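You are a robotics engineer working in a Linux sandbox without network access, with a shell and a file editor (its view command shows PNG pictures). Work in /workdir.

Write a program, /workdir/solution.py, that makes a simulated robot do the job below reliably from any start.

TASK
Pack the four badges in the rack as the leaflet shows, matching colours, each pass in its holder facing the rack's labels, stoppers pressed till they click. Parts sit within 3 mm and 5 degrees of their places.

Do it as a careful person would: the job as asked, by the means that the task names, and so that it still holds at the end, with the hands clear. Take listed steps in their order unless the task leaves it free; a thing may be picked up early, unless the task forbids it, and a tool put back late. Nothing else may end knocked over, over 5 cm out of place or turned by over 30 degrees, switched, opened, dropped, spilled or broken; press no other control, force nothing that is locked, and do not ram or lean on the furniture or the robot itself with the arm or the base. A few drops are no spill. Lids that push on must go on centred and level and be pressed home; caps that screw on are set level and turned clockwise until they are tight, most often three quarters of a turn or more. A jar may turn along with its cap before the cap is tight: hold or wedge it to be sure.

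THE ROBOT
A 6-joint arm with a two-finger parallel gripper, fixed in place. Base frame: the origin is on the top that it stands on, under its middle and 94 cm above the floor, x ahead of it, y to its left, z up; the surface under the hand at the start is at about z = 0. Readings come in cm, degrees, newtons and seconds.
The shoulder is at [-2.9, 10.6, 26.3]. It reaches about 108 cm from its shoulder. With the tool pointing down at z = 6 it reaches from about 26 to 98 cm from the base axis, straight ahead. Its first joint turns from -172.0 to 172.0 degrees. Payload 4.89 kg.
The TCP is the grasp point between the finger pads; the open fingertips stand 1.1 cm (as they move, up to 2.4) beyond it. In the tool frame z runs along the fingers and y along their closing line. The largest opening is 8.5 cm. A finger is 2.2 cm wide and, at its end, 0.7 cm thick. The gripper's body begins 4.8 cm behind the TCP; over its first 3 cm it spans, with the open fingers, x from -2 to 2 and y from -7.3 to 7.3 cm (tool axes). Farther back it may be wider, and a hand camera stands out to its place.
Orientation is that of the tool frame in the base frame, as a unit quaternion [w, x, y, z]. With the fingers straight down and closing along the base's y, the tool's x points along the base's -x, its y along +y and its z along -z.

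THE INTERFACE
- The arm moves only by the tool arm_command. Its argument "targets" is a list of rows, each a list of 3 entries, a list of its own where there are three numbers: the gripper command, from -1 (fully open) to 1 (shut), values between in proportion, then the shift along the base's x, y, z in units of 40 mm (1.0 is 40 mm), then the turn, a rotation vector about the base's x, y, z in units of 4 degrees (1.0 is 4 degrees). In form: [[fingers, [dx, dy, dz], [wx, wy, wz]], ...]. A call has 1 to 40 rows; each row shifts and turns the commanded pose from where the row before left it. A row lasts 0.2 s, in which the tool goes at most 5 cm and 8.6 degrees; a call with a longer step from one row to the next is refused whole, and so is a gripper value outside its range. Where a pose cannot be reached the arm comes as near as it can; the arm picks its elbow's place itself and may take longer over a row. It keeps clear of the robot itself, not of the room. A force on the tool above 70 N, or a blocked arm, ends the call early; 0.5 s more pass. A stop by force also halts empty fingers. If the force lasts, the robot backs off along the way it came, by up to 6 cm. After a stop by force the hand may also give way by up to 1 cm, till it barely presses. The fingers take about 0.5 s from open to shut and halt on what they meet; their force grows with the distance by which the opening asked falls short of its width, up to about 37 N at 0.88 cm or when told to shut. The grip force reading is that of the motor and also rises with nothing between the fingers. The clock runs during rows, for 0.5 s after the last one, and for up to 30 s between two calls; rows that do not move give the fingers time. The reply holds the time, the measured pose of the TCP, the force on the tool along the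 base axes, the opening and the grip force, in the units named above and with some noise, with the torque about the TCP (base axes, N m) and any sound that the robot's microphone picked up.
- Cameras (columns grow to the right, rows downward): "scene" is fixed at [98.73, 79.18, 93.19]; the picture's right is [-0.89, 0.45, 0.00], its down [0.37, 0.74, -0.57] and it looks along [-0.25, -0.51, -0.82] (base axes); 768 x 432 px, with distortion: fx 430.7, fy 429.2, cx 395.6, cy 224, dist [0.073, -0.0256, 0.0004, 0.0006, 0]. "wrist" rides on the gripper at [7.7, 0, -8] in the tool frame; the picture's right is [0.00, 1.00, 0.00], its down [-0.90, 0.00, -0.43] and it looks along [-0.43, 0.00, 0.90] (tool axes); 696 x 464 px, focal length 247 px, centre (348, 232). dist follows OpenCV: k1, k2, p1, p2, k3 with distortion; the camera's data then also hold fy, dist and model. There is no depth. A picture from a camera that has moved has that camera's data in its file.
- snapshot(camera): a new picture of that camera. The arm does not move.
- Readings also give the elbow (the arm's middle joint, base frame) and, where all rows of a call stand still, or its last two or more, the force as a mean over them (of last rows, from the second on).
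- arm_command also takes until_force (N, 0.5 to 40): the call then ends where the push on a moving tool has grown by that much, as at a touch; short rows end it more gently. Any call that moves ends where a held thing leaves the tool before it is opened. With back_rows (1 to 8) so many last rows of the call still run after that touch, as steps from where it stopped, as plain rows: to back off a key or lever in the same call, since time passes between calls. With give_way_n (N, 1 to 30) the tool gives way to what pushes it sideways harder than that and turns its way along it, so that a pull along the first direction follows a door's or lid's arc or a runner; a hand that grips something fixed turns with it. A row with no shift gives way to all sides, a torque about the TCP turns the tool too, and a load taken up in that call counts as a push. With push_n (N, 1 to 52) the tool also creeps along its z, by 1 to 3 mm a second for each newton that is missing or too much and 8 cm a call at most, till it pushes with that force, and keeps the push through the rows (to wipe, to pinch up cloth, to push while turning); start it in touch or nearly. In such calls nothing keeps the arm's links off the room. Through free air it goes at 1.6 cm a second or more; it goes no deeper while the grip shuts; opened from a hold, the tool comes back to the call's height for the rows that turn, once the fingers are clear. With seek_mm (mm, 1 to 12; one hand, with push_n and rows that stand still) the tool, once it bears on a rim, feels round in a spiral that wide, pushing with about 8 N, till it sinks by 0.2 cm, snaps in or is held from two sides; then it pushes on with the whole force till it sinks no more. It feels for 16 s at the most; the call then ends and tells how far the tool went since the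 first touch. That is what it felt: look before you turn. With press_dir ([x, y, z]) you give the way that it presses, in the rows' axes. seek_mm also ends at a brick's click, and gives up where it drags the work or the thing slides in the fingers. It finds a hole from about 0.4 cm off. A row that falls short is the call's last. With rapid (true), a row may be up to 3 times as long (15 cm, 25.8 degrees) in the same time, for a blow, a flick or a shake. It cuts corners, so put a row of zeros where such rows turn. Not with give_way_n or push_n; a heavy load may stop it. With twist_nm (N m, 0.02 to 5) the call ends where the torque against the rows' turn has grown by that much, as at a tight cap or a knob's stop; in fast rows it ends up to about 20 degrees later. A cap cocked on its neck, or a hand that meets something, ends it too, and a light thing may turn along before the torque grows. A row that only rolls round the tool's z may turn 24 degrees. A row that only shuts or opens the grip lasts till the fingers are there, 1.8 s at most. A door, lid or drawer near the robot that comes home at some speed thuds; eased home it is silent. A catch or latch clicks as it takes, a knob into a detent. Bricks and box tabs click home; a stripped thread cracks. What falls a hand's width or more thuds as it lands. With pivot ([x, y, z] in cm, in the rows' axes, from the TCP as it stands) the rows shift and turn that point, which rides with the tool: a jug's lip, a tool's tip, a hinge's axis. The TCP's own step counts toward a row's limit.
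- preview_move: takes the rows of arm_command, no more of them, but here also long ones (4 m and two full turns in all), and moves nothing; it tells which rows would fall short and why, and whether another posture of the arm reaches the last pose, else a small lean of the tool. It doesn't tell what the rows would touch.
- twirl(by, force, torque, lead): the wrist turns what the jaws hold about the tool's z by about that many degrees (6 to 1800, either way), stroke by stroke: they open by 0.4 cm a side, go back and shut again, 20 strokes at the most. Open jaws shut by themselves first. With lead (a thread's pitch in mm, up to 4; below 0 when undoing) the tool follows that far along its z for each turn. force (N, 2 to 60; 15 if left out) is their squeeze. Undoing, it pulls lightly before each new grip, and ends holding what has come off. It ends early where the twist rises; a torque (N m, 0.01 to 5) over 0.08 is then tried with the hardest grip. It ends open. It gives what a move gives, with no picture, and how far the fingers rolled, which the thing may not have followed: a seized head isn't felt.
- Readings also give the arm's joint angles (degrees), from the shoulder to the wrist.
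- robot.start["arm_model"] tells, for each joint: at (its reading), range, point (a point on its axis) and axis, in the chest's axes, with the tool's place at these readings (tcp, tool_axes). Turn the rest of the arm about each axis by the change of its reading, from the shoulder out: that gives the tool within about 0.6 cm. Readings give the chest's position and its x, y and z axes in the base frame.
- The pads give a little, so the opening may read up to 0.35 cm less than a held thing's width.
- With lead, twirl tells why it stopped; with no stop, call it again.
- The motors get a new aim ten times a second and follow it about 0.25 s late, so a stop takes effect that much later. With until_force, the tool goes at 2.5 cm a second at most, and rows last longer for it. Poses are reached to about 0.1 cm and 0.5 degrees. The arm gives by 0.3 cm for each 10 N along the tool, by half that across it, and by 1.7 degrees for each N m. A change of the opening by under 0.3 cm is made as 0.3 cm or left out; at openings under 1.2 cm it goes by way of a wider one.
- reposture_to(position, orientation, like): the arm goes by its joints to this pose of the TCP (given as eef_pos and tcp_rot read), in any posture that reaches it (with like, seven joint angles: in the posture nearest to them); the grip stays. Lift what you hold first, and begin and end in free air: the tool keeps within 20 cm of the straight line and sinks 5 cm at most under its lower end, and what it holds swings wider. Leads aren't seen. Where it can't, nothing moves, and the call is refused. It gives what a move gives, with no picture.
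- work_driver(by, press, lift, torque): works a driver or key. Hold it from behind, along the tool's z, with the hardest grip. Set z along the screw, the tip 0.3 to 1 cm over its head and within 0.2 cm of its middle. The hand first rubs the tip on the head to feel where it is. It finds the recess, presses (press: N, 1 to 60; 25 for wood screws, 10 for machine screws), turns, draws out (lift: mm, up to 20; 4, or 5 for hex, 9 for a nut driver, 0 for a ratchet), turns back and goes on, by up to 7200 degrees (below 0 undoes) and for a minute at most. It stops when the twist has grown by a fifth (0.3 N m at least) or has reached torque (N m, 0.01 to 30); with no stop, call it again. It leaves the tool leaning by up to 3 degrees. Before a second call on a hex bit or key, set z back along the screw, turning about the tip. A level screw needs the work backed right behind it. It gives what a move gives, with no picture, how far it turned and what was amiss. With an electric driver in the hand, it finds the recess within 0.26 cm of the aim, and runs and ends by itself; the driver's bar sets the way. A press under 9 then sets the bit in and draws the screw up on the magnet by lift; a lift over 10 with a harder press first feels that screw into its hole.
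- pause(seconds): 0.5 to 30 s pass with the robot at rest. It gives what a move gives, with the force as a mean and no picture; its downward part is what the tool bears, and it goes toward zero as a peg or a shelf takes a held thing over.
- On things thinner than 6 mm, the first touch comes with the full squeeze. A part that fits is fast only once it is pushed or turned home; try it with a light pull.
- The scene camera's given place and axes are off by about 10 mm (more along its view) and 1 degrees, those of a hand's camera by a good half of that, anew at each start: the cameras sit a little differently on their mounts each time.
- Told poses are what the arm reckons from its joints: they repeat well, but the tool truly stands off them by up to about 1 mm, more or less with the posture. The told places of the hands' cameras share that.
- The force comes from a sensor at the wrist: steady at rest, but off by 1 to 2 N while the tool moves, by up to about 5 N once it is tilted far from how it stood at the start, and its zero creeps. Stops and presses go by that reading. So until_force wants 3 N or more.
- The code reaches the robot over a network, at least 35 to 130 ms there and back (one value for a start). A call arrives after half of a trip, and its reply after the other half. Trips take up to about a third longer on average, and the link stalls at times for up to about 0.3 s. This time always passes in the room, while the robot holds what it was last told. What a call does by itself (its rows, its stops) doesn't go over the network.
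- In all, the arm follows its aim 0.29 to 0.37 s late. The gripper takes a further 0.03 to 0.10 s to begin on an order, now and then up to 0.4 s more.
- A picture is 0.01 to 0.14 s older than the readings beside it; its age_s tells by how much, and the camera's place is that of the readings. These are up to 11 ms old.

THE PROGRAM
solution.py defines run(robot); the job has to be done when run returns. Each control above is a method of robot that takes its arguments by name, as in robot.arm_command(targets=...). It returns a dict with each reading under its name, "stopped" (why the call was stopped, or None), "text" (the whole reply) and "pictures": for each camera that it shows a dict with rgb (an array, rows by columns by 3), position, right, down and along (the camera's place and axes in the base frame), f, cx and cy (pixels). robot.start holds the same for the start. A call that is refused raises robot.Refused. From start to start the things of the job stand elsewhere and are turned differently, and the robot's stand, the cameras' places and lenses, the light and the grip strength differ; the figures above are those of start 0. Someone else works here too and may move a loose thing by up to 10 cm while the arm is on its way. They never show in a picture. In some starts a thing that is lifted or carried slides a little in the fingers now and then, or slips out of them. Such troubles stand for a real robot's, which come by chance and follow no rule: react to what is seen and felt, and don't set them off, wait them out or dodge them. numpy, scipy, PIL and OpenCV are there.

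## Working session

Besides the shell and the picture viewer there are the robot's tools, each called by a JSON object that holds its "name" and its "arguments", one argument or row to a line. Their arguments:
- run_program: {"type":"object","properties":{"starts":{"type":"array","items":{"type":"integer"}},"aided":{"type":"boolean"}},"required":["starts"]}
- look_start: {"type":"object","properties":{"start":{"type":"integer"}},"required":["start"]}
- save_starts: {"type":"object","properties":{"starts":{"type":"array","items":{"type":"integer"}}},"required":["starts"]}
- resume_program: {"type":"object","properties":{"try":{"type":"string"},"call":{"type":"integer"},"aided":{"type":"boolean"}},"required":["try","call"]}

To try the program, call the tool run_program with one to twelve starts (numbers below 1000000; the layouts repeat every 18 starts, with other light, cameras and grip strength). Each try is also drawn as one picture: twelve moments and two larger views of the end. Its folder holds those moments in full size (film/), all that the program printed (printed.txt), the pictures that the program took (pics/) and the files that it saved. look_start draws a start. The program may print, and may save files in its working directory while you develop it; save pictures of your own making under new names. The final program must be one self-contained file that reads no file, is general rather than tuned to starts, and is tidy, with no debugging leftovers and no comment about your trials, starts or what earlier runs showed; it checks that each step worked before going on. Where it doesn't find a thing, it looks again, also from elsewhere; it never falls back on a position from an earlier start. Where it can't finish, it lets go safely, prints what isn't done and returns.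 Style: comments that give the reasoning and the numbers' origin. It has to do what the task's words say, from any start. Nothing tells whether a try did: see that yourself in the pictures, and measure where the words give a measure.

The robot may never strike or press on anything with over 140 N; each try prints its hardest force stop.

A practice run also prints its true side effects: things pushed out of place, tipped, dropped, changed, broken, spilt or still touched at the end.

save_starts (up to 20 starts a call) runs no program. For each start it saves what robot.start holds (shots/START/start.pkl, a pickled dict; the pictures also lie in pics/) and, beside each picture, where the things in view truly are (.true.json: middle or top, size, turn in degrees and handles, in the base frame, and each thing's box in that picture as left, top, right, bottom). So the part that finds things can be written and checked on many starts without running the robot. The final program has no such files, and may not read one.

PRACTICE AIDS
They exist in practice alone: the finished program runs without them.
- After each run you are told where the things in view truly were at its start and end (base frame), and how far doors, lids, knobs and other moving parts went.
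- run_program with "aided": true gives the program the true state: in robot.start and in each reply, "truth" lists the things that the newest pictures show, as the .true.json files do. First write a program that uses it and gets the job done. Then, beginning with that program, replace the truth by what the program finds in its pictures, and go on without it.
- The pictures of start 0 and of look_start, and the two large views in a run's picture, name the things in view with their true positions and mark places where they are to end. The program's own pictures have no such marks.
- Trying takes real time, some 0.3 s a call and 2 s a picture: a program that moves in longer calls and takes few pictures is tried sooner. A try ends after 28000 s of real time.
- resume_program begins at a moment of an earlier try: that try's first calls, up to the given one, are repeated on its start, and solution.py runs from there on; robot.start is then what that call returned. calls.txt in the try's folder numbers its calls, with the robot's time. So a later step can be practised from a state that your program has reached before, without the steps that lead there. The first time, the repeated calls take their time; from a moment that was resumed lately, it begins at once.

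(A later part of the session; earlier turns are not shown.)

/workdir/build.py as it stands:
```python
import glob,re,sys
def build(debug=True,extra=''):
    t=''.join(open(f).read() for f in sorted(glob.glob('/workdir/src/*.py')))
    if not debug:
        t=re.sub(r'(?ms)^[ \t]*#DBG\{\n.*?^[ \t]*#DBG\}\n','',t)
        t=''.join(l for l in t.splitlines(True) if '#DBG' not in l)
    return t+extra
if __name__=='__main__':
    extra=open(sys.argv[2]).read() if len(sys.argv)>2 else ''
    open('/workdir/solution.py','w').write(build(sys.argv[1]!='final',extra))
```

```bash
cd /workdir; cat src/f_kit.py
```

```text
# ------------------------------------------------------------------------- finding the kit

# log(red / green), log(blue / green) and log lightness against the table, as the wrist camera shows them.
COLOURS = {"orange": (0.55, -0.8, -0.95), "black": (0.12, -0.15, -1.35),
           "blue": (-0.25, 0.35, -0.95), "green": (-0.25, -0.4, -1.0)}
# For each coloured kind: the patch that shows its colour, lines that cross a mark on one face only,
# and the spread along them that parts the marked face from the plain one (below 0: the back is marked).
# A pass's front goes from white to its band (over 0.2 against under 0.07); a holder's back has a clip
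# (over 0.11 against under 0.06).
MARKS = {PASS: (patch(2.0, 0.1, 7.0, 7.9), patch(1.8, 0.1, 4.7, 7.7).swapaxes(0, 1), 0.14),
         BUNDLE: (patch(2.8, 0.6, 3.2, 4.8), patch(1.4, 0.2, 6.6, 8.6), -0.08)}


def hue(tints):
    """One colour from several views of a patch, in the terms of COLOURS."""
    red, green, blue = np.average([colour for _, colour in tints], 0, [weight for weight, _ in tints])
    return np.array([red - green, blue - green, (red + green + blue) / 3])


def name_colours(hues, names):
    """Gives each hue another of the names; None unless one way of doing so is clearly the best."""
    ways = sorted((np.sum(np.subtract(hues, [COLOURS[name] for name in way]) ** 2), way)
                  for way in itertools.permutations(names))
    # Swapping even the two closest of the four colours adds over 0.5.
    return ways[0][1] if len(ways) == 1 or ways[1][0] - ways[0][0] > 0.3 else None


def part_tints(views, kind, pose, hiders):
    """The tints of a part's coloured patch, on both of its faces."""
    return [t for side in (0, 180) for t in tint(views, pose @ turn(z=side), MARKS[kind][0], (0, 1, 0), hiders)]


def facing(views, kind, pose, hiders):
    """Above 0 if a part's front is where the pose has it, below if its back is; a close look counts about 1."""
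    _, lines, limit = MARKS[kind]
    return sum(weight * front * np.sign(limit) * np.clip(2 * np.log(spread / abs(limit)), -1, 1) for front in (1, -1)
               for weight, spread in pattern(views, pose @ turn(z=90 - 90 * front), lines, hiders))


def likeness(views, kind, colour, pose, hiders):
    """How much the colours at a pose look like those of the part, 0 to 1."""
    if kind in MARKS:
        tints = part_tints(views, kind, pose, hiders)
        # Turned up to the lamp, a colour looks up to twice as strong.
        errors = [min(np.sum((hue([t]) - np.multiply(COLOURS[colour], (k, k, 1))) ** 2) for k in (1, 1.5, 2))
                  for t in tints]
        return np.exp(-np.array(errors)).sum() / max(len(tints), 2)
    # A sleeve's floor is bluer than its open mouth, by 0.1 or more.
    ends = [[t for side in (UP, -UP) for t in tint(views, pose, filled([block(0, 0, 3, 0.4, z, z)], 0.4), side, hiders)]
            for z in (0.1, 11.5)]
    return 0.8 if not all(ends) or (hue(ends[0]) - hue(ends[1])) @ (-1, 1, 0) < 0 else 1


class Stray:
    """A part that has fallen; its pose is None as long as it has not been found."""

    def __init__(self, kind, colour):
        self.kind, self.colour, self.pose = kind, colour, None
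        self.spot = None                # where it was lost or last seen
        self.fresh = False              # whether it has just been seen, so that its pose can be trusted
        self.searches = 0               # how often it was sought again, with nothing else left to do


class Stand:
    """A stand, and the parts still in it as {slot: (colour, turn of the part's front)}."""

    def __init__(self, kind, pose):
        self.kind, self.pose = kind, pose
        self.parts = {slot: (None, 0) for slot in kind.slots}
        self.studied = False
        self.home = None                # where it stood before it was pulled nearer

    def part(self, slot):
        return self.pose @ shift(*slot, 1.0) @ turn(z=self.parts[slot][1])


class Kit:
    """What is known of the things on the table, and the looks that find it out."""

    def __init__(self, arm):
        self.arm, self.rack, self.leaflet = arm, None, None
        self.stands, self.stoppers, self.strays = {}, [], []
        self.labels = []                # each pocket's colour
        self.packed = [0] * 4           # how many of the four steps are done at each pocket

    def things(self, *without, sight=False):
        """All known things but the named ones, as (pose, blocks) that bar the arm or else the sight."""
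        # The arm keeps off the rack and the stands as wholes, unless a fallen part may lie between their walls.
        things, fine = {}, sight or self.strays
        if self.rack is not None:
            things["rack"] = self.rack, RACK.blocks if fine else [RACK.blocks[0], block(0, 0, 20.5, 1.75, 0, 4)]
            things.update({k: (self.rack, [self.badge(k)]) for k in range(4) if self.packed[k]})
        if self.leaflet is not None:
            things["board"] = self.leaflet @ LEAFLET_LEAN, [block(0, -0.25, 21.8, 0.25, 0, 29.9)]
            things["prop"] = self.leaflet, [block(0, -10, 15, 10, 0, 1), block(0, -13, 11, 6, 0, 9)]
        for kind, stand in self.stands.items():
            things[kind] = stand.pose, kind.stand.blocks if fine else [block(0, 0, *kind.base, 0, kind.top)]
            half_x, half_y, height = kind.size
            for slot in stand.parts:
                things[kind, slot] = stand.part(slot), kind.opaque if sight else [block(0, 0, half_x, half_y + 0.4, 0, height)]
        for k, pose in enumerate(self.stoppers):
            things[STOPPER, k] = pose, [STOPPER.body]
        for stray in self.strays:
            if stray.pose is not None:
                things[stray] = stray.pose, stray.kind.opaque if sight else [stray.kind.body]
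        return [thing for name, thing in things.items() if name not in without]

    def room(self, *without):
        return Room(self.things(*without))

    def hiders(self, *without):
        return self.things(*without, sight=True)

    def stand_hiders(self, stand):
        """What would hide a stand at a pose: the other things, and the parts that move with it."""
        kind = stand.kind
        others = self.hiders(kind, *((kind, slot) for slot in stand.parts))
        return lambda pose: others + [(pose @ shift(*slot, 1.0), kind.opaque) for slot in stand.parts]

    def rack_hiders(self, held):
        others = self.hiders("rack", *range(4)) + held
        return lambda pose: others + [(pose, [self.badge(k) for k in range(4) if self.packed[k]])]

    def badge(self, k):
        return block(POCKET_X[k], 0, *SLEEVE.size[:2], 0, RIM + 1.2 * (self.packed[k] > 3))

    def on_table(self, points):
        """Whether the points lie among the things, and so on the table, whose edges are not known."""
        corners = [apply(pose, corners_of(*b)) for pose, blocks in self.things("board") for b in blocks]
        hull = cv2.convexHull(np.vstack(corners + [np.zeros((1, 3))])[:, :2].astype(np.float32))
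        return all(cv2.pointPolygonTest(hull, p[:2].tolist(), True) > -0.5 for p in points)

    def free_places(self, near, half_x, half_y, *without):
        """Places on the table, the nearest first, with a patch of this size and 2 cm more clear round them."""
        room, patch_points = self.room(*without), filled([block(0, 0, half_x, half_y, 3, 3)], 2)
        spots = [apply(self.rack, (x, y, 0)) for x in range(-40, 41, 4) for y in range(-40, 21, 4)]
        for spot in sorted(spots, key=lambda spot: np.linalg.norm(spot - near[:3, 3])):
            for yaw in range(0, 360, 45):
                place = flat(*spot[:2], yaw_of(near) + yaw)
                around = apply(place, patch_points)
                if room.distance(around).min() > 2.9 and self.on_table(around):
                    yield place

    def handy_places(self, stray, half_x, half_y):
        """Free places for a stray, beginning in its direction at the middle of the arm's reach."""
        spot = SHOULDER[:2] + 65 * unit(stray.pose[:2, 3] - SHOULDER[:2])
        return self.free_places(flat(*spot, 0), half_x, half_y, stray)

    def look_at(self, point, azimuth, slant, distance=28, span=(0, 0, 0)):
        """A view of the point from about this side and slant, as a list; empty if the arm can't get it.

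        It also takes in the places that lie span to either side of the point.
        """
        arm, room = self.arm, self.room()
        outward = np.degrees(np.arctan2(point[1], point[0] - SHOULDER[0]))
        leans = sorted(itertools.product((0, -20, 20, -40, -60), (0, -25, 25)), key=np.linalg.norm)
        for aside, extra in itertools.product((0, -20, 20, -40, 40), (0, 8)):
            eye = point + apply(turn(z=azimuth + aside) @ turn(y=slant), UP * (distance + extra))
            for ahead, across in leans:
                tools = [turn(z=outward) @ turn(across, ahead) @ turn(z=yaw) @ DOWN for yaw in range(0, 360, 20)]
                for tool in sorted(tools, key=lambda tool: gap(tool, arm.pose)[1]):
                    tool[:3, 3] = eye - apply(tool, arm.mount.true[:3, 3])
                    x, y, z = apply(inv(tool @ arm.mount.true), point + np.outer((0, -1, 1), span)).T
                    # The point has to show above the fingers, with room round it.
                    if (abs(x[0]) < 0.7 * z[0] and -0.5 * z[0] < y[0] < -0.22 * z[0] and tool[2, 3] > 15
                            and (abs(x) < 1.3 * z).all() and (abs(y + 0.35 * z) < 0.4 * z).all()
                            and room.admits([tool], 8.5, 2) and arm.route(tool, room)):
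                        arm.travel(tool, room)
                        return [arm.look()]
        return []

    def look_over(self, pose):
        """A view from nearly straight above, leaning to the robot's side."""
        return self.look_at(pose[:3, 3], np.degrees(np.arctan2(-pose[1, 3], -pose[0, 3])), 10, 34)

    def sweep(self, radius, height, azimuths):
        """Views along an arc high over the table, with the pictures' long side pointing outward."""
        arm, room, views = self.arm, self.room(), []
        for azimuth in sorted(azimuths, reverse=bool(azimuth_of(arm.pose) > np.mean(azimuths))):
            tool = flat(*SHOULDER[:2], azimuth) @ shift(radius, 0, height) @ turn(z=-90) @ DOWN
            if room.admits([tool], 8.5, 2) and room.swings([arm.joints[0], inverse(tool)[0]], 1):
                arm.travel(tool, room)
                views.append(arm.look())
        return views

    def survey(self):
        """Views all over the table, from lower down than the first ones."""
        return self.sweep(64, 47, range(-80, 101, 20))     # farther round, the robot's mast is in the way

    def roll_views(self, point, height):
        """Four views from one place over the point.  Only the last joint turns, so that the arm's
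        own error, which changes with its posture, is the same in all of them."""
        room, joints = self.room(), None
        outward = np.degrees(np.arctan2(point[1], point[0] - SHOULDER[0]))
        rolls = np.array([-135, -45, 45, 135]) * (1 if self.arm.joints[5] < 0 else -1)
        for level in range(height, 45, 3):
            joints = perch(flat(*point[:2], outward) @ DOWN, level)
            tools = [forward([*joints[:5], roll])[0] for roll in rolls] if joints is not None else []
            if tools and all(room.admits([tool], 8.5, 2) for tool in tools):
                return [self.arm.travel(tool, room) or self.arm.look() for tool in tools]
        return []

    def explore(self):
        """Finds the rack, calibrates the camera on it, and finds everything else."""
        arm = self.arm
        # Nothing is known yet, so the hand goes straight up and stays above the leaflet, 27 cm high.
        arm.rise(max(45 - arm.pose[2, 3], 0), step=4)
        _TAG[0] = 'survey'  #DBG
        views = []
        # The shoulder could swing into the leaflet, too, so the arm goes no farther right than the rack.
        for azimuth in range(90, -91, -30):
            views += self.sweep(52, 58, [azimuth])
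            score, rack = rough_rack(views)
            if score > 0.8 and azimuth < azimuth_of(rack) + 15:
                break
        if score < 0.55:
            views += self.survey()
            score, rack = rough_rack(views)
        if score < 0.55:
            raise Trouble("the rack was not found")
        _TAG[0] = 'high'  #DBG
        high = self.roll_views(rack[:3, 3], 32)
        views += high
        fit = calibrate(views, rack, 4)
        self.rack = fit.pose
        log('high calibration', xyy(self.rack), fit.support, arm.mount.true[:3, 3])  #DBG
        self.find_leaflet(views)
        _TAG[0] = 'survey'  #DBG
        views += self.sweep(52, 58, [azimuth - 30, azimuth - 60])
        if not self.read_labels(views):
            for side, x in itertools.product((-90, 90), (-10, 10)):
                views += self.look_at(apply(self.rack, (x, 0, 0)), yaw_of(self.rack) + side, 20, 40)
            if not self.read_labels(views):
                raise Trouble("the rack's labels could not be read")
        for kind in (SLEEVE, BUNDLE, PASS):
            if not self.find_stand(kind, views, self.rack, 60):
                views += self.survey()
                if not self.find_stand(kind, views, self.rack, 90):
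                    raise Trouble(f"the stand of the {kind.name}s was not found")
        # The inserts need the camera right to 0.05 cm at close range, so it is calibrated again there.
        _TAG[0] = 'low'  #DBG
        ends = sorted((apply(self.rack, (x, 0, 0)) for x in (-7, 7)), key=np.linalg.norm)
        low = self.roll_views(ends[0], 17)
        fit = Fit(low + high, RACK, self.rack, CALIBRATION, (4, 3, 2, 2), self.hiders("rack"))
        log('low calibration', xyy(fit.pose), fit.support, arm.mount.true[:3, 3])  #DBG
        if fit.support < FOUND:
            raise Trouble("the camera could not be calibrated")
        self.rack = fit.pose
        views += low
        self.leaflet = fit_leaflet(views, self.leaflet).pose
        self.spot_stoppers(views, self.rack, 65)
        for pose in self.stoppers: tcheck('stopper', 'stopper', pose, 1.7)  #DBG

    def read_labels(self, views):
        """Turns the rack's frame so that y points to the labels; returns whether their colours were clear."""
        hiders, sides = self.hiders(), []
        for rack in (self.rack, self.rack @ turn(z=180)):
            tints = [tint(views, rack @ shift(x), filled([block(0, 2.55, 3.6, 0.3, 1.25, 1.25)], 0.3), UP, hiders)
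                     + tint(views, rack @ shift(x), patch(3.6, 1.8, 1.9, 3.4), (0, 1, 0), hiders) for x in POCKET_X]
            seen = [hue(t) for t in tints if t]
            sides.append((np.std(seen, 0).sum() if len(seen) > 1 else 0, rack, seen))
        spread, self.rack, seen = max(sides, key=lambda side: side[0])
        log('labels', [round(float(s[0]), 2) for s in sides], np.array(seen))  #DBG
        # Plain wood spreads by 0.15, the labels by about 1.
        self.labels = name_colours(seen, COLOURS) if spread > 0.4 and len(seen) == 4 else None
        return bool(self.labels)

    def find_leaflet(self, views):
        """The leaflet faces the rack from one side, and is found only so that the arm keeps off it."""
        beside = [(apply(self.rack, (0, -32 * side, 0)), 22, yaw_of(self.rack) + 90 - 90 * side + np.arange(-27, 28, 1.5))
                  for side in (1, -1)]
        for regions in (beside, [(self.rack[:3, 3], 70, np.arange(0, 360, 2))]):
            fits = [fit_leaflet(views, pose)
                    for region in regions for _, pose in search(views, LEAFLET, *region, 5, cell=0.5)]
            # Up to a fifth of the points lie on some edge by chance.
            best = max(fits, key=lambda fit: (fit.support - 0.2) * sum(len(match.points) for match in fit.matches))
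            log('leaflet', xyy(best.pose), [round(float(f.support), 2) for f in fits])  #DBG
            if best.support > FOUND:
                self.leaflet = best.pose
                return
        raise Trouble("the leaflet, which the arm has to keep off, was not found")

    def find_stand(self, kind, views, near, radius):
        """Puts a stand at its likeliest place where no other wooden thing is; returns whether there was one."""
        others = Room([(self.rack, [block(0, 0, 21.2, 3.2, 0, 4)])] + [
            (s.pose, [block(0, 0, *k.base, 0, 4)]) for k, s in self.stands.items() if k is not kind])
        for score, pose in search(views, kind.stand, near[:2, 3], radius, range(0, 180, 4), 60, 0.5, wooden=True):
            if score > 0.3 and others.distance(apply(pose, kind.stand.points) * (1, 1, 0) + 2 * UP).min() > -1:
                log('stand', kind.name, xyy(pose), score)  #DBG
                stand = self.stands.setdefault(kind, Stand(kind, pose))
                stand.pose = pose if (inv(stand.pose) @ pose)[0, 0] > 0 else pose @ turn(z=180)
                return True
        return False

    def study(self, kind):
        """Looks at a stand from both sides for its exact place and its parts' colours and fronts.

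        Returns how far it stands from where it was thought to be.
        """
        stand = self.stands[kind]
        _TAG[0] = 'study ' + kind.name  #DBG
        before, views = stand.pose, []
        # 30 degrees sees well over the nearer row.  One view alone can't tell the slots' edges apart.
        for sides, slant, distance in (((-90, 90), 30, 28), ((-90, 90), 12, 34), ((-130, -50, 50, 130), 38, 34)):
            for side in sides:
                views += self.look_at(apply(stand.pose, (0, 0, 5)), yaw_of(stand.pose) + side, slant, distance,
                                      span=9 * stand.pose[:3, 0])
            if len(views) < 2:
                continue
            fit = relocate(views, kind.stand, stand.pose, self.stand_hiders(stand))
            if fit.support < SURE and self.find_stand(kind, views, before, 20):
                fit = locate(views, kind.stand, stand.pose, *NEAR, self.stand_hiders(stand))
            stand.pose = fit.pose if fit.support > FOUND else before
            log('studied', kind.name, xyy(fit.pose), fit.support, len(views))  #DBG
            unread = kind in MARKS and any(colour is None for colour, _ in stand.parts.values())
            if fit.support > SURE and (not unread or self.read_parts(stand, views)):
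                break
        else:
            raise Trouble(f"the {kind.name}s in their stand could not be made out")
        if stand.home is not None and gap(before, stand.pose)[0] > 2:
            stand.home = stand.pose @ inv(before) @ stand.home  # someone else has moved it
        stand.studied = True
        for slot in stand.parts: tcheck(str(stand.parts[slot]), kind.name, stand.part(slot), kind.size[2])  #DBG
        return gap(before, stand.pose)[0]

    def study_rack(self):
        """Looks at the whole rack from both sides.  Returns how far it stands from where it was thought to be."""
        _TAG[0] = 'study rack'  #DBG
        views = []
        for side in (-90, 90):
            views += self.look_at(self.rack[:3, 3], yaw_of(self.rack) + side, 12, 42, span=32 * self.rack[:3, 0])
        fit = relocate(views, RACK, self.rack, self.rack_hiders([]))
        log('! studied rack', xyy(inv(self.rack) @ fit.pose), fit.support, len(views))  #DBG
        if fit.support < FOUND:
            raise Trouble("the rack was not found again")
        moved, self.rack = gap(self.rack, fit.pose)[0], fit.pose
        return moved

    def read_parts(self, stand, views):
        """Finds each part's colour and front.  Returns whether the views showed them well enough."""
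        parts = [(views, stand.kind, stand.pose @ shift(*slot, 1.0), self.hiders((stand.kind, slot)))
                 for slot in stand.parts]
        tints, votes = [part_tints(*part) for part in parts], [facing(*part) for part in parts]
        # A part whose own faces tell little is taken to face as the others in its stand do.
        log('votes', np.array(votes, float))  #DBG
        votes = np.array(votes) + 0.25 * sum(votes)
        wanted = [c for c, done in zip(self.labels, self.packed) if done == STEPS.index(stand.kind)]
        colours = all(tints) and name_colours([hue(t) for t in tints], wanted)
        log('hues', np.array([hue(t) for t in tints if t]), colours, 'votes', votes)  #DBG
        if not colours or np.abs(votes).min() < 0.4:
            return False
        for slot, colour, vote in zip(list(stand.parts), colours, votes):
            stand.parts[slot] = colour, 0 if vote > 0 else 180
        return True

    def spot_stoppers(self, views, near, radius):
        """Adds the stoppers within the radius that are not known yet, the surest first."""
        hiders, taken = self.hiders(), self.room()
        top = filled([block(0, 0, 3.6, 0.6, 1.7, 1.7)], 0.6)
        found = []
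        for score, pose in search(views, STOPPER_HEAD, near[:2, 3], radius, range(0, 180, 5), 30, 0.35, hiders=hiders):
            fit = Fit(views, STOPPER_HEAD, pose, hiders=hiders)
            tints = tint(views, fit.pose, top, UP, hiders)
            if fit.support > 0.4: log('  stopper?', xyy(fit.pose), score, fit.support, hue(tints) if tints else None)  #DBG
            # A stopper's top is white, at least as light as the table, and lies inside no other thing.
            if (fit.support > SURE and tints and np.abs(hue(tints)[:2]).max() < 0.15 and hue(tints)[2] > -0.1
                    and taken.distance(apply(fit.pose, top)).min() > 0):
                found.append((score + fit.support, fit.pose))
        for _, pose in sorted(found, key=lambda f: -f[0]):
            if (len(self.stoppers) < sum(done < 4 for done in self.packed)
                    and self.room().distance(apply(pose, top)).min() > 0):
                self.stoppers.append(pose)

    def seek_stoppers(self):
        """Looks for a missing stopper: from high up again, then more closely all round the rack."""
        _TAG[0] = 'seek'  #DBG
        self.spot_stoppers(self.survey(), self.rack, 75)
        for y, x in itertools.product((-20, 10), (0, 30, -30, 55, -55)):
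            if not self.stoppers:
                spot = self.rack @ shift(x, y)
                self.spot_stoppers(self.look_over(spot), spot, 24)
        if not self.stoppers:
            raise Trouble("a stopper was not found")

    def look_round(self, point, count, slant, distance):
        return [view for azimuth in range(slant, slant + 360, 360 // count)
                for view in self.look_at(point, azimuth, slant, distance)]

    def back_in_stand(self, stray, views):
        """Whether a stray stands straight in a slot of its stand; if so it counts as the stand's again."""
        kind, stand, hiders = stray.kind, self.stands[stray.kind], self.hiders(stray)
        for slot in set(kind.slots) - set(stand.parts):
            pose = stand.pose @ shift(*slot, 1.0)
            support = Fit(views, FALLEN[kind], pose, (0.02, 0.02, 0.02, 0.3, 0.05, 0.05), hiders=hiders).support
            vote = facing(views, kind, pose, hiders) if kind in MARKS else 1
            log('  in slot?', slot, round(support, 2), vote, likeness(views, kind, stray.colour, pose, hiders))  #DBG
            if support > FOUND and abs(vote) > 0.2 and likeness(views, kind, stray.colour, pose, hiders) > 0.4:
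                stand.parts[slot] = stray.colour, 0 if vote > 0 else 180
                self.strays.remove(stray)
                return True
        return False

    def track_down(self, stray, spot):
        """Looks for a stray round a spot, and then round its likeliest place until closer looks bear that out."""
        def credit(pose):
            as_expected = expected is not None and gap(pose, expected)[0] < 1.5
            return likeness(views, kind, stray.colour, pose, hiders) * (1.5 if as_expected else 1)

        def best(guesses, centre, radius):
            guesses = guesses + guess_fallen(views, kind, things, centre, radius)
            if kind is SLEEVE:          # upright on the table, it is too faint to show single edges
                guesses += [pose for _, pose in search(views, FALLEN[kind], centre, radius, range(0, 180, 5), 20, 0.35)
                            if Room(things).distance(apply(pose, FALLEN[kind].points + UP)).min() > 0][:5]
            merit, pose = fit_fallen(views, kind, guesses, Room(things), hiders, credit)  #DBG
            if pose is not None: log('! tracked', len(views), round(merit, 2), apply(pose, (0, 0, kind.size[2] / 2)), 'z', pose[:3, 2], 'y', pose[:3, 1]); tcheck('tracked', kind.name, pose, kind.size[2])  #DBG
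            return merit, pose  #DBG
            return fit_fallen(views, kind, guesses, Room(things), hiders, credit)

        kind, expected, things, hiders = stray.kind, stray.pose, self.things(stray), self.hiders(stray)
        stray.spot, stray.pose, stray.fresh = np.r_[spot[:2], 3], None, False
        _TAG[0] = 'track ' + kind.name  #DBG
        views = self.look_round(stray.spot, 6, 22, 36)
        if self.back_in_stand(stray, views):
            return
        # True fits score 0.25 to 0.75, and false ones up to 0.38.
        merit, pose = best([] if expected is None else [expected @ turn(x=a) for a in range(-27, 28, 9)], stray.spot, 28)
        if merit < 0.38:
            views += self.survey()
            merit, pose = best([] if pose is None else [pose], stray.spot, 50)
        for slant in (30, 14, 38):
            if merit < 0.15:
                break
            stray.pose, before = pose, apply(pose, (0, 0, kind.size[2] / 2))
            views = views[-7:] + self.look_round(before, 4, slant, 26)
            merit, pose = best([pose, pose @ upended(kind)], before, 12)
            middle = apply(pose, (0, 0, kind.size[2] / 2))
            vote = facing(views, kind, pose, hiders) if kind in MARKS else 1
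            if merit > 0.2 and np.linalg.norm(middle - before) < 1 and abs(vote) > 0.4:
                # Whatever reaches down to the table rests on it.
                lowest = apply(pose, FALLEN[kind].points)[:, 2].min()
                stray.pose = raised(pose, -lowest * (lowest < 0.4)) @ turn(z=0 if vote > 0 else 180)
                stray.spot, stray.fresh = middle, True
                return
        stray.pose = None
```

```bash
cd /workdir; sed -n 1,330p src/g_pack.py
```

```text
# -------------------------------------------------------------------------------- packing

CARRY = 26.5                            # a part's top over its pocket: the tallest clears the sleeves, the camera sees the rack
# Where to try, in cm along and across the pocket, as long as a part lands on a rim.
FEEL = [(0, 0), (0, 0), (0.3, 0), (-0.3, 0), (0, 0.2), (0, -0.2), (0.6, 0), (-0.6, 0), (1.0, 0), (-1.0, 0)]


class Packer:
    def __init__(self, robot):
        self.arm = Arm(robot)
        self.kit = Kit(self.arm)
        self.grasp = None               # the tool's pose in the frame of the thing that it holds
        self.origin = None              # where that thing was taken from

    def pocket(self, k, turned):
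        return self.kit.rack @ shift(POCKET_X[k]) @ turn(z=turned)

    def plan(self, kind, pose, name, pockets, most):
        """(grasp, pocket, turn) with the least lean that serves both to take a part and to put it in."""
        room, hold = self.kit.room(name), kind.hold
        heights = (1.2 if kind is SLEEVE else RIM + hold.depth - hold.top, CARRY - hold.top)
        for pair in itertools.batched(grasps(hold, most), 2):
            options = []
            for grasp in pair:
                way_in = [above(pose @ grasp, z) for z in (0, 2, 4)] + [raised(pose @ grasp, max(hold.top + 2, 6))]
                if room.admits(way_in, hold.opening):
                    roll = inverse(pose @ grasp)[5]
                    for k, turned in itertools.product(pockets, (0,) if kind in MARKS else (0, 180)):
                        tools = [self.pocket(k, turned) @ shift(z=z) @ grasp for z in heights]
                        if self.kit.room(name, k).admits(tools, hold.opening):
                            # The far pockets come first, since the arm would have to lean over the near ones.
                            way = abs(self.arm.joints[5] - roll) + abs(roll - inverse(tools[0])[5])
                            options.append((-reach_of(tools[0]) // 3, way, (grasp, k, turned)))
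            if options:
                return min(options, key=lambda option: option[:2])[2]
        return None

    def hover(self, pose, grasp, hold):
        """Brings the open hand just over a grasp and takes a picture there."""
        _TAG[0] = 'hover'  #DBG
        self.arm.grip(hold.opening)
        self.arm.travel(above(pose @ grasp, hold.depth + 3), self.kit.room())
        return self.arm.look()

    def take(self, pose, grasp, hold, slack):
        """Goes down on a thing and grips it; gives it up again if the width isn't right."""
        arm, tool = self.arm, pose @ grasp
        # Across a sleeve's width the jaws have only 0.1 cm to spare, so they feel their way over it.
        for _ in range(9 if hold.opening - hold.width < 0.5 else 1):
            arm.straight(above(tool, hold.depth + 2.5))
            torque = arm.reply["ft_torque"]
            if arrived := arm.straight(tool, step=0.3, until_force=5) or gap(arm.pose, tool)[0] < 0.2:
                break
            # The twist tells which finger has landed; the hand shifts that way.
            side = np.sign(np.cross(UP, np.subtract(arm.reply["ft_torque"], torque)) @ tool[:3, 1])
            log('! landed', side, arm.pose[2, 3] - tool[2, 3], np.subtract(arm.reply["ft_torque"], torque))  #DBG
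            tool = tool @ shift(y=0.08 * side)
        if arrived:
            arm.grip(0)
        if not arrived or abs(arm.opening - hold.width) > min(slack, hold.width * 0.6):
            felt = f"the grip read {arm.opening} cm" if arrived else arm.reply["stopped"]
            self.let_go(hold)
            raise Lost(felt)
        # The pads line the thing up between them; in their plane it stays as it stood.
        move, spin = step_between(np.eye(4), inv(tool) @ arm.pose)
        self.grasp, arm.held = grasp @ shift(move[0], 0, move[2]) @ turn(y=spin[1]), arm.opening
        self.origin = pose

    def lift(self, kind):
        arm = self.arm
        _TAG[0] = 'gripped ' + kind.name; self.arm.look(); _HELD[:] = kind.name, self.grasp, kind.size[2]; tcheck('gripped', kind.name, self.arm.pose @ inv(self.grasp), kind.size[2])  #DBG
        arm.load = apply(inv(self.grasp), filled([kind.body], 2.5))
        if not arm.rise(max(kind.size[2] + 2, 6), step=1.5):
            raise Trouble(f"stopped while lifting: {arm.reply['stopped']}")

    def let_go(self, hold):
        _HELD[:] = []  #DBG
        self.arm.grip(hold.opening if hold.width > 1 else 1.6)
        self.arm.straight(above(self.arm.aim, hold.depth + 3))

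    def bring(self, kind, k, turned):
        """Carries the held part over its pocket, and sees that the rack is still there."""
        arm, kit = self.arm, self.kit
        half_x, half_y, height = kind.size
        moved = np.inf
        for _ in range(4):
            arm.travel(self.pocket(k, turned) @ shift(z=CARRY - height) @ self.grasp, kit.room())
            if moved < 1:
                return self.pocket(k, turned)
            held = [(arm.pose @ inv(self.grasp), [block(0, 0, half_x, half_y + 0.2, -0.5, height)])]
            _TAG[0] = 'over pocket'  #DBG
            seen = confirm(arm.look(), RACK, kit.rack, kit.rack_hiders(held))
            tcheck('carried', kind.name, arm.pose @ inv(self.grasp), height)  #DBG
            if seen is not None:
                kit.rack = seen
                return self.pocket(k, turned)
            moved = kit.study_rack()
        raise Trouble("the rack does not stay in its place")

    def put(self, place, x, y, z, step=0.5, force=6):
        """Moves the held part's foot to a spot in the place's frame, or to a touch; returns the height it got to."""
        self.arm.straight(place @ shift(x, y, z) @ self.grasp, step, until_force=force)
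        log('   foot', (x, y, z), apply(inv(place) @ self.arm.pose @ inv(self.grasp), (0, 0, 0)))  #DBG
        return self.foot()

    def enter(self, place, y, rim, depth, firm=4):
        """Lowers the held part past a rim, feeling round if it lands on it; returns the x that worked."""
        for attempt, (dx, dy) in enumerate(FEEL):
            if self.put(place, dx, y + dy, rim + 2.0) > rim + 2.5:
                raise Trouble("something is in the way over the pocket")
            foot = self.put(place, dx, y + dy, rim - depth, 0.15, force=4)
            if rim - depth + 0.15 <= foot < rim - 0.15:     # in the rim's chamfer, which will centre it
                foot = self.put(place, dx, y + dy, rim - depth - 0.3, 0.15, force=firm)
            if foot < rim - depth + 0.15:
                return dx
            self.arm.rise(1.2)
            if attempt == 0:
                self.gauge(place, rim)
        raise Trouble("the part would not go in")

    def gauge(self, place, rim):
        """Sets the held part down on the rim's front wall, to feel how far it has slid in the fingers."""
        self.put(place, 0, 0.9, rim + 2.0)
        foot = self.put(place, 0, 0.9, rim - 0.4, 0.15, force=4)
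        log('! gauge', foot - rim)  #DBG
        if foot > rim + 0.1:
            self.grasp = raised(self.grasp, foot - rim)
        self.arm.rise(1.0)

    def insert_sleeve(self, place):
        x = self.enter(place, 0, 4.0, 1.0, firm=15)
        if not 0.9 < self.put(place, x / 2, 0, 0.4, 0.2, force=12) < 3.0:
            raise Trouble("the sleeve did not come down on its pocket's floor")

    def insert_bundle(self, place):
        # The gripped plate lies 0.1 behind the bundle's middle.
        x = self.enter(place, -0.1, RIM, 1.0)
        foot = RIM + 0.25 + BUNDLE.hold.depth - BUNDLE.hold.top
        if self.put(place, x, -0.1, foot, 0.4, force=5) > foot + 0.3:
            raise Trouble("the bundle stuck in its sleeve")

    def insert_pass(self, place):
        """The holder's slot is 0.18 wide and the holder has 0.25 of play, so the slot can't be aimed
        at.  The pass goes down in front of the holder's plate, backs up to it and follows it in."""
        self.enter(place, 0.45, RIM, 2.0)
        for x in (0, 0.25, -0.25, 0.5, -0.5, 0.8, -0.8):
            self.put(place, x, 0.3, 10.6)
            self.put(place, x, -0.18, 10.6, 0.2)
            if self.put(place, x, -0.18, 8.6, 0.12, force=3.5) < 8.8:
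                break
            self.put(place, x, -0.18, 10.6)
        else:
            raise Trouble("the pass did not find its holder's slot")
        foot = RIM + 0.25 + PASS.hold.depth - PASS.hold.top
        self.put(place, x, 0.05, 8.3, 0.2, force=3.5)
        if self.put(place, x, 0.05, foot, 0.25, force=3.5) > foot + 0.3:
            raise Trouble("the pass stuck in its holder")
        # The holder may have landed 0.35 off the middle.  The pass, with 0.14 of play in it, shoves it back.
        for x in (0.12, -0.12, 0):
            self.put(place, x, 0.05, foot, 0.1, force=3.5)

    def insert_stopper(self, place):
        """Returns whether it clicked; that takes about 20 N."""
        self.enter(place, 0, RIM, 0.35, firm=10)
        self.arm.rise(-2.0, 0.12, until_force=28)
        return bool(self.arm.reply.get("heard"))

    def press(self, opening, height, force):
        """Lowers the empty fingertips to a height, or until they press with a force; returns how low they got."""
        def tips():
            return apply(arm.pose, [(x, 0, finger_tip(opening)) for x in (-1.1, 1.1)])[:, 2].min()

        arm = self.arm
        arm.grip(opening)
        start = arm.aim
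        arm.rise(height - tips(), 0.25, until_force=force)
        reached = tips()
        log('   pressed', reached, arm.reply.get('heard'))  #DBG
        arm.straight(start)
        return reached

    def foot(self):
        """The height of the held part's foot, or of where it would be."""
        return (self.arm.pose @ inv(self.grasp))[2, 3]

    def insert(self, kind, k, turned):
        """Gets the held part into its place at pocket k; returns whether something clicked."""
        method = (self.insert_sleeve, self.insert_bundle, self.insert_pass, self.insert_stopper)[STEPS.index(kind)]
        for tries_left in (2, 1, 0):
            place = self.bring(kind, k, turned)
            try:
                return method(place)
            except Lost:
                # From so low a part can only have fallen into its place.
                if self.foot() > {SLEEVE: 3.5, PASS: 9.0}.get(kind, RIM - 0.2):
                    raise
                return False
            except Trouble as trouble:
                log('! insert', trouble)  #DBG
                self.arm.rise(CARRY - kind.size[2] - self.foot(), step=1)
                if not tries_left:
                    raise
                self.kit.study_rack()

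    def install(self, kind, k, turned):
        """Puts the held part in at pocket k, lets go of it, and feels that it has gone all the way down."""
        clicked = self.insert(kind, k, turned)
        self.let_go(kind.hold)
        # Half open, the fingertips bear on a sleeve's walls; shut, they fit between them.
        opening, top, force = {SLEEVE: (1.2, RIM, 12), STOPPER: (0, RIM + 1.1, 30)}.get(kind, (0, RIM, 6))
        if not (clicked or any(self.press(opening, top - 0.3 - force / 30, force) < top + 0.3 for _ in range(2))):
            raise Stuck(f"a {kind.name} stands too high in its place")
        self.kit.packed[k] += 1
        _TAG[0] = 'placed ' + kind.name; self.arm.look(); tcheck(f'placed {bool(clicked)}', kind.name, self.pocket(k, turned) @ shift(z={SLEEVE: 1.2, BUNDLE: 1.5, PASS: 1.9, STOPPER: 12.2}[kind]), kind.size[2])  #DBG

    def pack_from(self, kind):
        """Takes one more part from its stand to the rack."""
        kit, stand = self.kit, self.kit.stands[kind]
        if not stand.studied:
            kit.study(kind)
        open_pockets = [k for k in range(4) if kit.packed[k] == STEPS.index(kind)]

        def plan(slot, most):
            pockets = [k for k in open_pockets if stand.parts[slot][0] in (None, kit.labels[k])]
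            return self.plan(kind, stand.part(slot), (kind, slot), pockets, most)

        slots = sorted(stand.parts, key=lambda slot: reach_of(stand.part(slot)))
        slot, chosen = next(((slot, found) for slot in slots if (found := plan(slot, 30))), (None, None))
        if not chosen:
            if len(slots) < 4 and any(self.pull_nearer(stand, lambda: all(plan(slot, most) for slot in slots[::-1]))
                                      for most in (20, 30)):
                return
            slot, chosen = next(((slot, found) for slot in slots if (found := plan(slot, 55))), (None, None))
        if not chosen:
            raise Trouble(f"no {kind.name} is within reach")
        grasp, k, turned = chosen
        log('== take', kind.name, slot, stand.parts[slot], 'pocket', k, 'lean', np.degrees(np.arccos(-grasp[2, 2])))  #DBG
        stray = Stray(kind, stand.parts[slot][0])
        try:
            self.take_at(stand, inv(stand.pose) @ stand.part(slot), grasp, kind.hold, 0.12)
            del stand.parts[slot]
            self.lift(kind)
            self.install(kind, k, turned)
        except Lost:
            stand.parts.pop(slot, None)
            self.look_for(stray)
            raise

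    def look_for(self, stray):
        """Finds a part that the hand has just lost or set down."""
        _HELD[:] = []; log('! lost', self.arm.pose[:3, 3], [(t['name'][:12], t['centre'], t['tilt']) for t in _TRUTH[0] or [] if t['tilt'] > 4])  #DBG
        spot = self.arm.pose[:3, 3]
        self.arm.rise(np.clip(22 - spot[2], 0, 8))
        if stray not in self.kit.strays:
            self.kit.strays.append(stray)
        self.kit.track_down(stray, spot)

    def pack_stray(self, stray):
        """Takes a fallen part to the rack, or first stands it up.  Returns False if no grip serves."""
        kit, kind, stray.fresh = self.kit, stray.kind, False
        pockets = [k for k in range(4) if kit.packed[k] == STEPS.index(kind) and stray.colour in (None, kit.labels[k])]

        def plan(pose):
            return self.plan(kind, pose, stray, pockets, 55)

        chosen = plan(stray.pose)
        if not chosen:
            return self.stand_up(stray, plan)
        grasp, k, turned = chosen
        log('== take stray', kind.name, 'pocket', k, 'lean', np.degrees(np.arccos(-grasp[2, 2])))  #DBG
        try:
            self.take_stray(stray, grasp, kind.hold, 0.12)
            self.install(kind, k, turned)
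        except Lost:
            self.look_for(stray)
            raise
        return True

    def take_stray(self, stray, grasp, hold, slack):
        self.hover(stray.pose, grasp, hold)
        self.take(stray.pose, grasp, hold, slack)
        self.kit.strays.remove(stray)
        self.lift(stray.kind)

    def berths(self, stray, plan):
        """Places to stand a fallen part up in, from which plan(pose) finds a grip on its top."""
        kit = self.kit
        if stray.kind is SLEEVE:
            return list(filter(plan, itertools.islice(kit.handy_places(stray, 5, 2), 64)))
        # A flat part stands in the gap between two slots of the sleeves' empty stand, and leans either way.
        kit.study(SLEEVE)
        gaps = [kit.stands[SLEEVE].pose @ shift(0, y, 1.0) @ turn(z=side) for y in (0, -3.8, 3.8) for side in (-90, 90)]
        ways = [(place, [lean for lean in (-20, 20) if plan(place @ turn(x=lean))]) for place in gaps]
        # Where only one way will do, it is set down with a bias to that side.
        return [place @ turn(x=0.3 * sum(leans)) for count in (2, 1) for place, leans in ways if len(leans) == count]

    def beds(self, stray):
        """Places to lay a fallen part down in the open: on either face, and a sleeve on either side too."""
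        half_x, half_y, height = stray.kind.size
        rests = {SLEEVE: (0, 180, 90, 270), BUNDLE: (0, 180), PASS: ()}[stray.kind]
        for place, rest in itertools.product(itertools.islice(self.kit.handy_places(stray, 6, 7), 240), rests):
            yield place @ shift(0, height / 2, half_x if rest % 180 else half_y) @ turn(x=90) @ turn(z=rest)

    def stand_up(self, stray, plan):
        """Stands a fallen part up; if no grip serves for that, lays it where one does.  Returns whether it could."""
        def serves(pose, grasp, hold):
            tool = pose @ grasp
            return room.admits([tool, above(tool, 2), above(tool, 4.5), raised(tool, 9)], hold.opening, 0.05)

        def moves(places):
            return ((place, pick) for place in places for pick in picks if serves(place, *pick))

        room, grips = self.kit.room(stray), list(grasps_fallen(stray.kind))
        picks = [grip for grip in grips if serves(stray.pose, *grip)]
        log('! picks', len(picks))  #DBG
        if not picks:
            return False
        berths = self.berths(stray, plan)
        room = self.kit.room(stray)
        berth, pick = next(moves(berths), (None, None))
        if not pick:
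            onward = [grip for grip in grips if any(serves(place, *grip) for place in berths)]
            log('! onward', len(berths), len(onward))  #DBG
            beds = (bed for bed in self.beds(stray) if any(serves(bed, *grip) for grip in onward))
            berth, pick = next(moves(beds), (None, None))
        if not pick:
            return False
        log('== stand up', stray.kind.name, berth[:3, 3], berth[2, 2], 'grasp', pick[0][:3, 3], 'lean', np.degrees(np.arccos(-pick[0][2, 2])))  #DBG
```

```bash
cd /workdir; sed -n 331,600p src/g_pack.py; python build.py dbg
```

```text
        try:
            self.take_stray(stray, *pick, 0.5)
            self.set_down(berth)
            _TAG[0] = 'set down'; self.arm.look(); tcheck('set', stray.kind.name, self.arm.pose @ inv(self.grasp), stray.kind.size[2])  #DBG
            self.let_go(pick[1])
            stray.pose = berth
        except Lost as loss:
            print("Setback:", loss)
        self.look_for(stray)
        return True

    def set_down(self, berth):
        """Lowers the held part to a touch; if it lands on a gap's wall, it tries to either side."""
        arm = self.arm
        arm.travel(raised(berth @ self.grasp, 5), self.kit.room())
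        for aside in (0, 0.4, -0.4, 0.8, -0.8):
            tool = berth @ shift(y=aside) @ self.grasp
            arm.straight(raised(tool, 3))
            arm.straight(raised(tool, -0.4), step=0.3, until_force=4)
            log('! set down', aside, arm.pose[2, 3] - tool[2, 3])  #DBG
            if arm.pose[2, 3] < tool[2, 3] + 1:
                return
            arm.rise(1)

    def take_at(self, stand, where, grasp, hold, slack):
        """Takes a part of a stand, at a pose in the stand's frame, having seen that the stand is still there."""
        view = self.hover(stand.pose @ where, grasp, hold)
        seen = confirm(view, stand.kind.stand, stand.pose, self.kit.stand_hiders(stand))
        if seen is not None:
            stand.pose = seen
        elif self.kit.study(stand.kind) > 1:
            raise Trouble(f"the stand of the {stand.kind.name}s has been moved")
        else:
            self.hover(stand.pose @ where, grasp, hold)
        if hold is stand.kind.hold: tcheck('to take', stand.kind.name, stand.pose @ where, stand.kind.size[2])  #DBG
        self.take(stand.pose @ where, grasp, hold, slack)

    def pull_nearer(self, stand, good):
        """Slides a stand the shortest free way to where good() holds.  Returns whether it did."""
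        start = stand.pose
        inward = np.degrees(np.arctan2(*(SHOULDER - start[:3, 3])[1::-1]))
        moves = itertools.product(range(2, 19, 2), range(-60, 61, 20), range(-75, 76, 15))
        for length, bearing, spin in sorted(moves, key=lambda m: m[0] + abs(m[1]) / 60 + abs(m[2]) / 8):
            goal = shift(*apply(turn(z=inward + bearing), (length, 0, 0))) @ start @ turn(z=spin)
            if self.slides_freely(stand, goal):
                stand.pose = goal
                fine = good()
                stand.pose = start
                if fine and self.slide(stand, goal):
                    stand.home = start if stand.home is None else stand.home
                    return True
        return False

    def slides_freely(self, stand, goal):
        kind = stand.kind
        room = self.kit.room(kind, *((kind, slot) for slot in stand.parts))
        rim = filled([block(0, 0, *kind.base, 1.5, 1.5)], 1.5)
        gaps = [room.distance(apply(between(stand.pose, goal, t), rim)).min() for t in np.linspace(0, 1, 9)]
        return min(gaps) > min(1.0, gaps[0] - 0.1) and self.kit.on_table(apply(goal, corners_of(*block(0, 0, 3, 3, 0, 0))))

    def slide(self, stand, goal):
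        """Slides a stand by an empty slot's wall.  Returns False if there is no such grip."""
        kind, start = stand.kind, stand.pose
        rooms = []
        for stand.pose in (goal, between(start, goal, 0.5), start):
            rooms.append((stand.pose, self.kit.room(kind)))
        for grasp, (x, y) in itertools.product(grasps(kind.handle, 50), set(kind.slots) - set(stand.parts)):
            grasp = shift(x, y + np.sign(y) * kind.handle_offset) @ grasp
            if (all(room.admits([pose @ grasp, raised(pose @ grasp, 4.5)], kind.handle.opening) for pose, room in rooms)
                    and abs(inverse(start @ grasp)[5] - inverse(goal @ grasp)[5]) < 120):
                break
        else:
            return False
        log('== slide', kind.name, xyy(inv(start) @ goal), (x, y), 'lean', np.degrees(np.arccos(-grasp[2, 2])))  #DBG
        self.take_at(stand, np.eye(4), grasp, kind.handle, 0.3)
        rows = 1 + int(max(np.divide(gap(stand.pose, goal), (0.5, 2))))
        self.arm.follow([between(stand.pose, goal, (k + 1) / rows) @ self.grasp for k in range(rows)], until_force=12)
        reached = self.arm.pose @ inv(self.grasp)
        stand.pose = flat(*reached[:2, 3], yaw_of(reached))
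        log('! slid', xyy(inv(goal) @ reached), self.arm.reply['stopped'] and 'stopped')  #DBG
        self.arm.grip(kind.handle.opening)
        self.let_go(kind.handle)
        return True

    def pack_stopper(self):
        """Takes one more stopper to the rack; the farthest pocket, which is the hardest to serve, has first pick."""
        kit = self.kit
        if not kit.stoppers:
            kit.seek_stoppers()
        pockets = sorted((k for k in range(4) if kit.packed[k] == 3), key=lambda k: -reach_of(self.pocket(k, 0)))
        plans = ((n, self.plan(STOPPER, pose, (STOPPER, n), [k], most))
                 for k in pockets for most in (0, 10, 20, 35) for n, pose in enumerate(kit.stoppers))
        n, chosen = next((plan for plan in plans if plan[1]), (0, None))
        if not chosen:
            return self.fetch_stopper(n, pockets[0])
        grasp, k, turned = chosen
        log('== take stopper', xyy(kit.stoppers[n]), 'pocket', k, 'lean', np.degrees(np.arccos(-grasp[2, 2])))  #DBG
        self.take_stopper(n, grasp, STOPPER.hold, 0.12)
        try:
            self.install(STOPPER, k, turned)
        except Lost:
            below = flat(*self.arm.pose[:2, 3], 0)
            kit.spot_stoppers(kit.look_over(below), below, 22)
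            raise

    @contextlib.contextmanager
    def at_stopper(self, n, grasp, hold):
        """Hovers over a stopper and gives its exact pose; if the work on it fails, looks where it went."""
        kit = self.kit
        view = self.hover(kit.stoppers[n], grasp, hold)
        pose = kit.stoppers.pop(n)
        fit = locate([view], STOPPER_HEAD, pose, 1.5, 10, lambda _: kit.hiders(), wooden=False)
        log('stopper check', xyy(inv(pose) @ fit.pose), fit.support)  #DBG
        try:
            if fit.support < FOUND:
                raise Trouble("a stopper is not where it was")
            tcheck('to take', 'stopper', fit.pose, 1.7)  #DBG
            yield fit.pose
        except Trouble:
            if not self.arm.held:
                kit.spot_stoppers(kit.look_over(pose), pose, 14)
            raise

    def take_stopper(self, n, grasp, hold, slack):
        with self.at_stopper(n, grasp, hold) as pose:
            self.take(pose, grasp, hold, slack)
            self.lift(STOPPER)

    def roomiest(self, n, options, spare):
        """Of (cost, grasp, hold) for a stopper, the (grasp, hold) that best keeps the arm clear; or None."""
        pose, room, merits = self.kit.stoppers[n], self.kit.room((STOPPER, n)), []
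        for cost, grasp, hold in options:
            if room.admits([pose @ grasp, raised(pose @ grasp, 6)], hold.opening, spare):
                merits.append((min(room.clearance(inverse(pose @ grasp), hold.opening), 0.75) - cost, (grasp, hold)))
        log('roomiest', len(merits), max([m[0] for m in merits], default=0))  #DBG
        return max(merits, key=lambda merit: merit[0], default=(0, None))[1]

    def drag_stopper(self, n):
        """Draws a stopper that no grip reaches nearer, with the shut fingertips pressing on its near end."""
        arm, kit, pose = self.arm, self.kit, self.kit.stoppers[n]
        end = min((shift(x, 0, STOPPER.hold.top) for x in (-3.9, 3.9)), key=lambda end: reach_of(pose @ end))
        inward = (SHOULDER - apply(pose @ end, (0, 0, 0))) * (1, 1, 0)
        outward = np.degrees(np.arctan2(-inward[1], -inward[0])) - yaw_of(pose)
        hold = Hold(STOPPER.hold.top, 0, 0, 0)
        # The hand leans away from the robot, so the lower finger's outer edge is what touches.
        touches = [(abs(skew) / 400, end @ turn(z=outward + skew) @ turn(y=-lean) @ turn(z=90 * side) @ DOWN
                    @ shift(0, -0.7 * side, -finger_tip(0)), hold)
                   for skew in range(-30, 31, 10) for lean in range(20, 56, 5) for side in (-1, 1)]
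        spare = -0.25                   # as a last resort, it uses up what the arm's model has in hand
        grasp, _ = self.roomiest(n, touches, spare) or (None, None)
        stroke = shift(*inward * 2 / np.linalg.norm(inward))    # the fingertips slide too: it follows by 0.4 cm
        if grasp is None or not kit.room((STOPPER, n)).admits([stroke @ pose @ grasp], 0, spare):
            raise Trouble("a stopper lies out of reach")
        log('== drag stopper', xyy(pose), 'lean', np.degrees(np.arccos(-grasp[2, 2])))  #DBG
        with self.at_stopper(n, grasp, hold) as pose:
            arm.straight(raised(pose @ grasp, 1))
            if not arm.straight(raised(pose @ grasp, -0.5), step=0.1, until_force=4):
                arm.straight(stroke @ arm.aim, step=0.3, until_force=15)
            arm.rise(4)
        kit.spot_stoppers(kit.look_over(pose), pose, 10)

    def fetch_stopper(self, n, k):
        """Takes a stopper that lies far off or hemmed in by any grip, and lays it where pocket k can be served."""
        kit, pose, room = self.kit, self.kit.stoppers[n], self.kit.room((STOPPER, n))
        # Farther off its middle than 2 cm, a skew grip would squeeze it out of the fingers.
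        chosen = self.roomiest(n, (
            (abs(skew) / 400 + abs(x) / 40 + (1 + grasp[2, 2]) / 3, shift(x) @ turn(z=skew) @ grasp,
             STOPPER.hold._replace(opening=4.0 + abs(skew) / 13))
            for x in (0, -2, 2) for skew in range(-30, 31, 15) for grasp in grasps(STOPPER.hold, 55)), 0.05)
        if not chosen:
            return self.drag_stopper(n)
        grasp, hold = chosen
        for goal in kit.free_places(pose, 6, 4, (STOPPER, n)):
            if (room.admits([goal @ grasp, raised(goal @ grasp, 6)], hold.opening, 0.5)
                    and room.admits([raised(goal, z) @ next(grasps(STOPPER.hold, 0)) for z in (1.5, 12)], 8.5, 1.5)
                    and self.plan(STOPPER, goal, (STOPPER, n), [k], 35)):
                break
        else:
            raise Trouble("there is no free place to lay a stopper")
        log('== fetch stopper', xyy(pose), 'to', xyy(goal), xyy(grasp), 'lean', np.degrees(np.arccos(-grasp[2, 2])))  #DBG
        self.take_stopper(n, grasp, hold, 1.2)
        self.arm.travel(raised(goal @ self.grasp, 5), kit.room())
        self.put(goal, 0, 0, -0.2, 0.3, force=4)
        self.let_go(hold)
        kit.spot_stoppers(kit.look_over(goal), goal, 8)

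    def restore(self, stand):
        """Slides an emptied stand back to where it was pulled from."""
        if not self.slide(stand, stand.home):
            print(f"Not done: the stand of the {stand.kind.name}s could not be put back.")
        elif gap(stand.pose, stand.home)[0] > 2:
            raise Trouble("a stand stopped short of its place")
        stand.home = None

    def advance(self):
        kit, kind = self.kit, STEPS[min(self.kit.packed)]
        away = [stand for stand in kit.stands.values() if stand.home is not None and not stand.parts]
        if self.arm.blocked:            # only the leaflet is tall enough for that: it may have been moved
            self.arm.blocked = False
            kit.find_leaflet(kit.survey())
        if any(stray.fresh and self.pack_stray(stray) for stray in list(kit.strays)):
            return
        if kit.strays and not kit.stands[kind].parts:
            # With its neighbours gone, a part may be easier to see and to grip.
            stray = min(kit.strays, key=lambda stray: stray.searches)
            stray.searches += 1
            if stray.searches > 2:
                raise Stuck(f"a {kind.name} has fallen where it can't be found or gripped")
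            kit.track_down(stray, stray.spot)
        elif away:
            self.restore(away[0])
        elif kind is STOPPER:
            self.pack_stopper()
        else:
            self.pack_from(kind)

    def pack(self):
        self.kit.explore()
        effort = collections.Counter()  # spent on each part: a setback counts three times as much as a step
        while min(self.kit.packed) < 4:
            effort[sum(self.kit.packed)] += 1
            try:
                self.advance()
            except Trouble as trouble:
                _HELD[:] = []; log('! setback', trouble); _TAG[0] = 'setback'; self.arm.look(); log('! truth', [(t['name'][:12], t['centre'], t['tilt']) for t in _TRUTH[0] or [] if t['tilt'] > 4])  #DBG
                if self.arm.held:
                    raise
                effort[sum(self.kit.packed)] += 2
                print("Setback:", trouble)
            if max(effort.values()) > 18:
                raise Stuck("too many tries at one part")

    def withdraw(self):
        """Sets down what the hand still holds where it came from, and takes the hand clear."""
        arm = self.arm
        with contextlib.suppress(Trouble):
            if arm.held:
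                arm.travel(raised(self.origin @ self.grasp, 14), self.kit.room())
                self.put(self.origin, 0, 0, 0, 0.3, force=4)
                self.let_go(SLEEVE.hold)
        with contextlib.suppress(Trouble):
            high = perch(arm.pose, 30)
            if high is not None:
                arm.travel(forward(high)[0], self.kit.room())

    def report(self):
        for k, done in enumerate(self.kit.packed):
            if done < 4:
                print(f"Not done: badge {k + 1} of 4 lacks its", ", ".join(kind.name for kind in STEPS[done:]))
        if min(self.kit.packed) == 4:
            print("All four badges are packed.")


def run(robot):
    packer = Packer(robot)
    _P[0] = packer  #DBG
    try:
        packer.pack()
    except (Trouble, Stuck) as trouble:
        log('TROUBLE', trouble)  #DBG
        _TAG[0] = 'trouble'; packer.arm.look(); log('! truth', [(t['name'][:12], t['centre'], t['tilt']) for t in _TRUTH[0] or [] if t['tilt'] > 4])  #DBG
        print("Stopped:", trouble)
    packer.withdraw()
    packer.report()
    _TAG[0] = 'end'; packer.kit.rack is None or packer.kit.look_at(packer.kit.rack[:3, 3], yaw_of(packer.kit.rack) - 90, 12, 42, span=32 * packer.kit.rack[:3, 0]); log('cpu', time.process_time())  #DBG
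```

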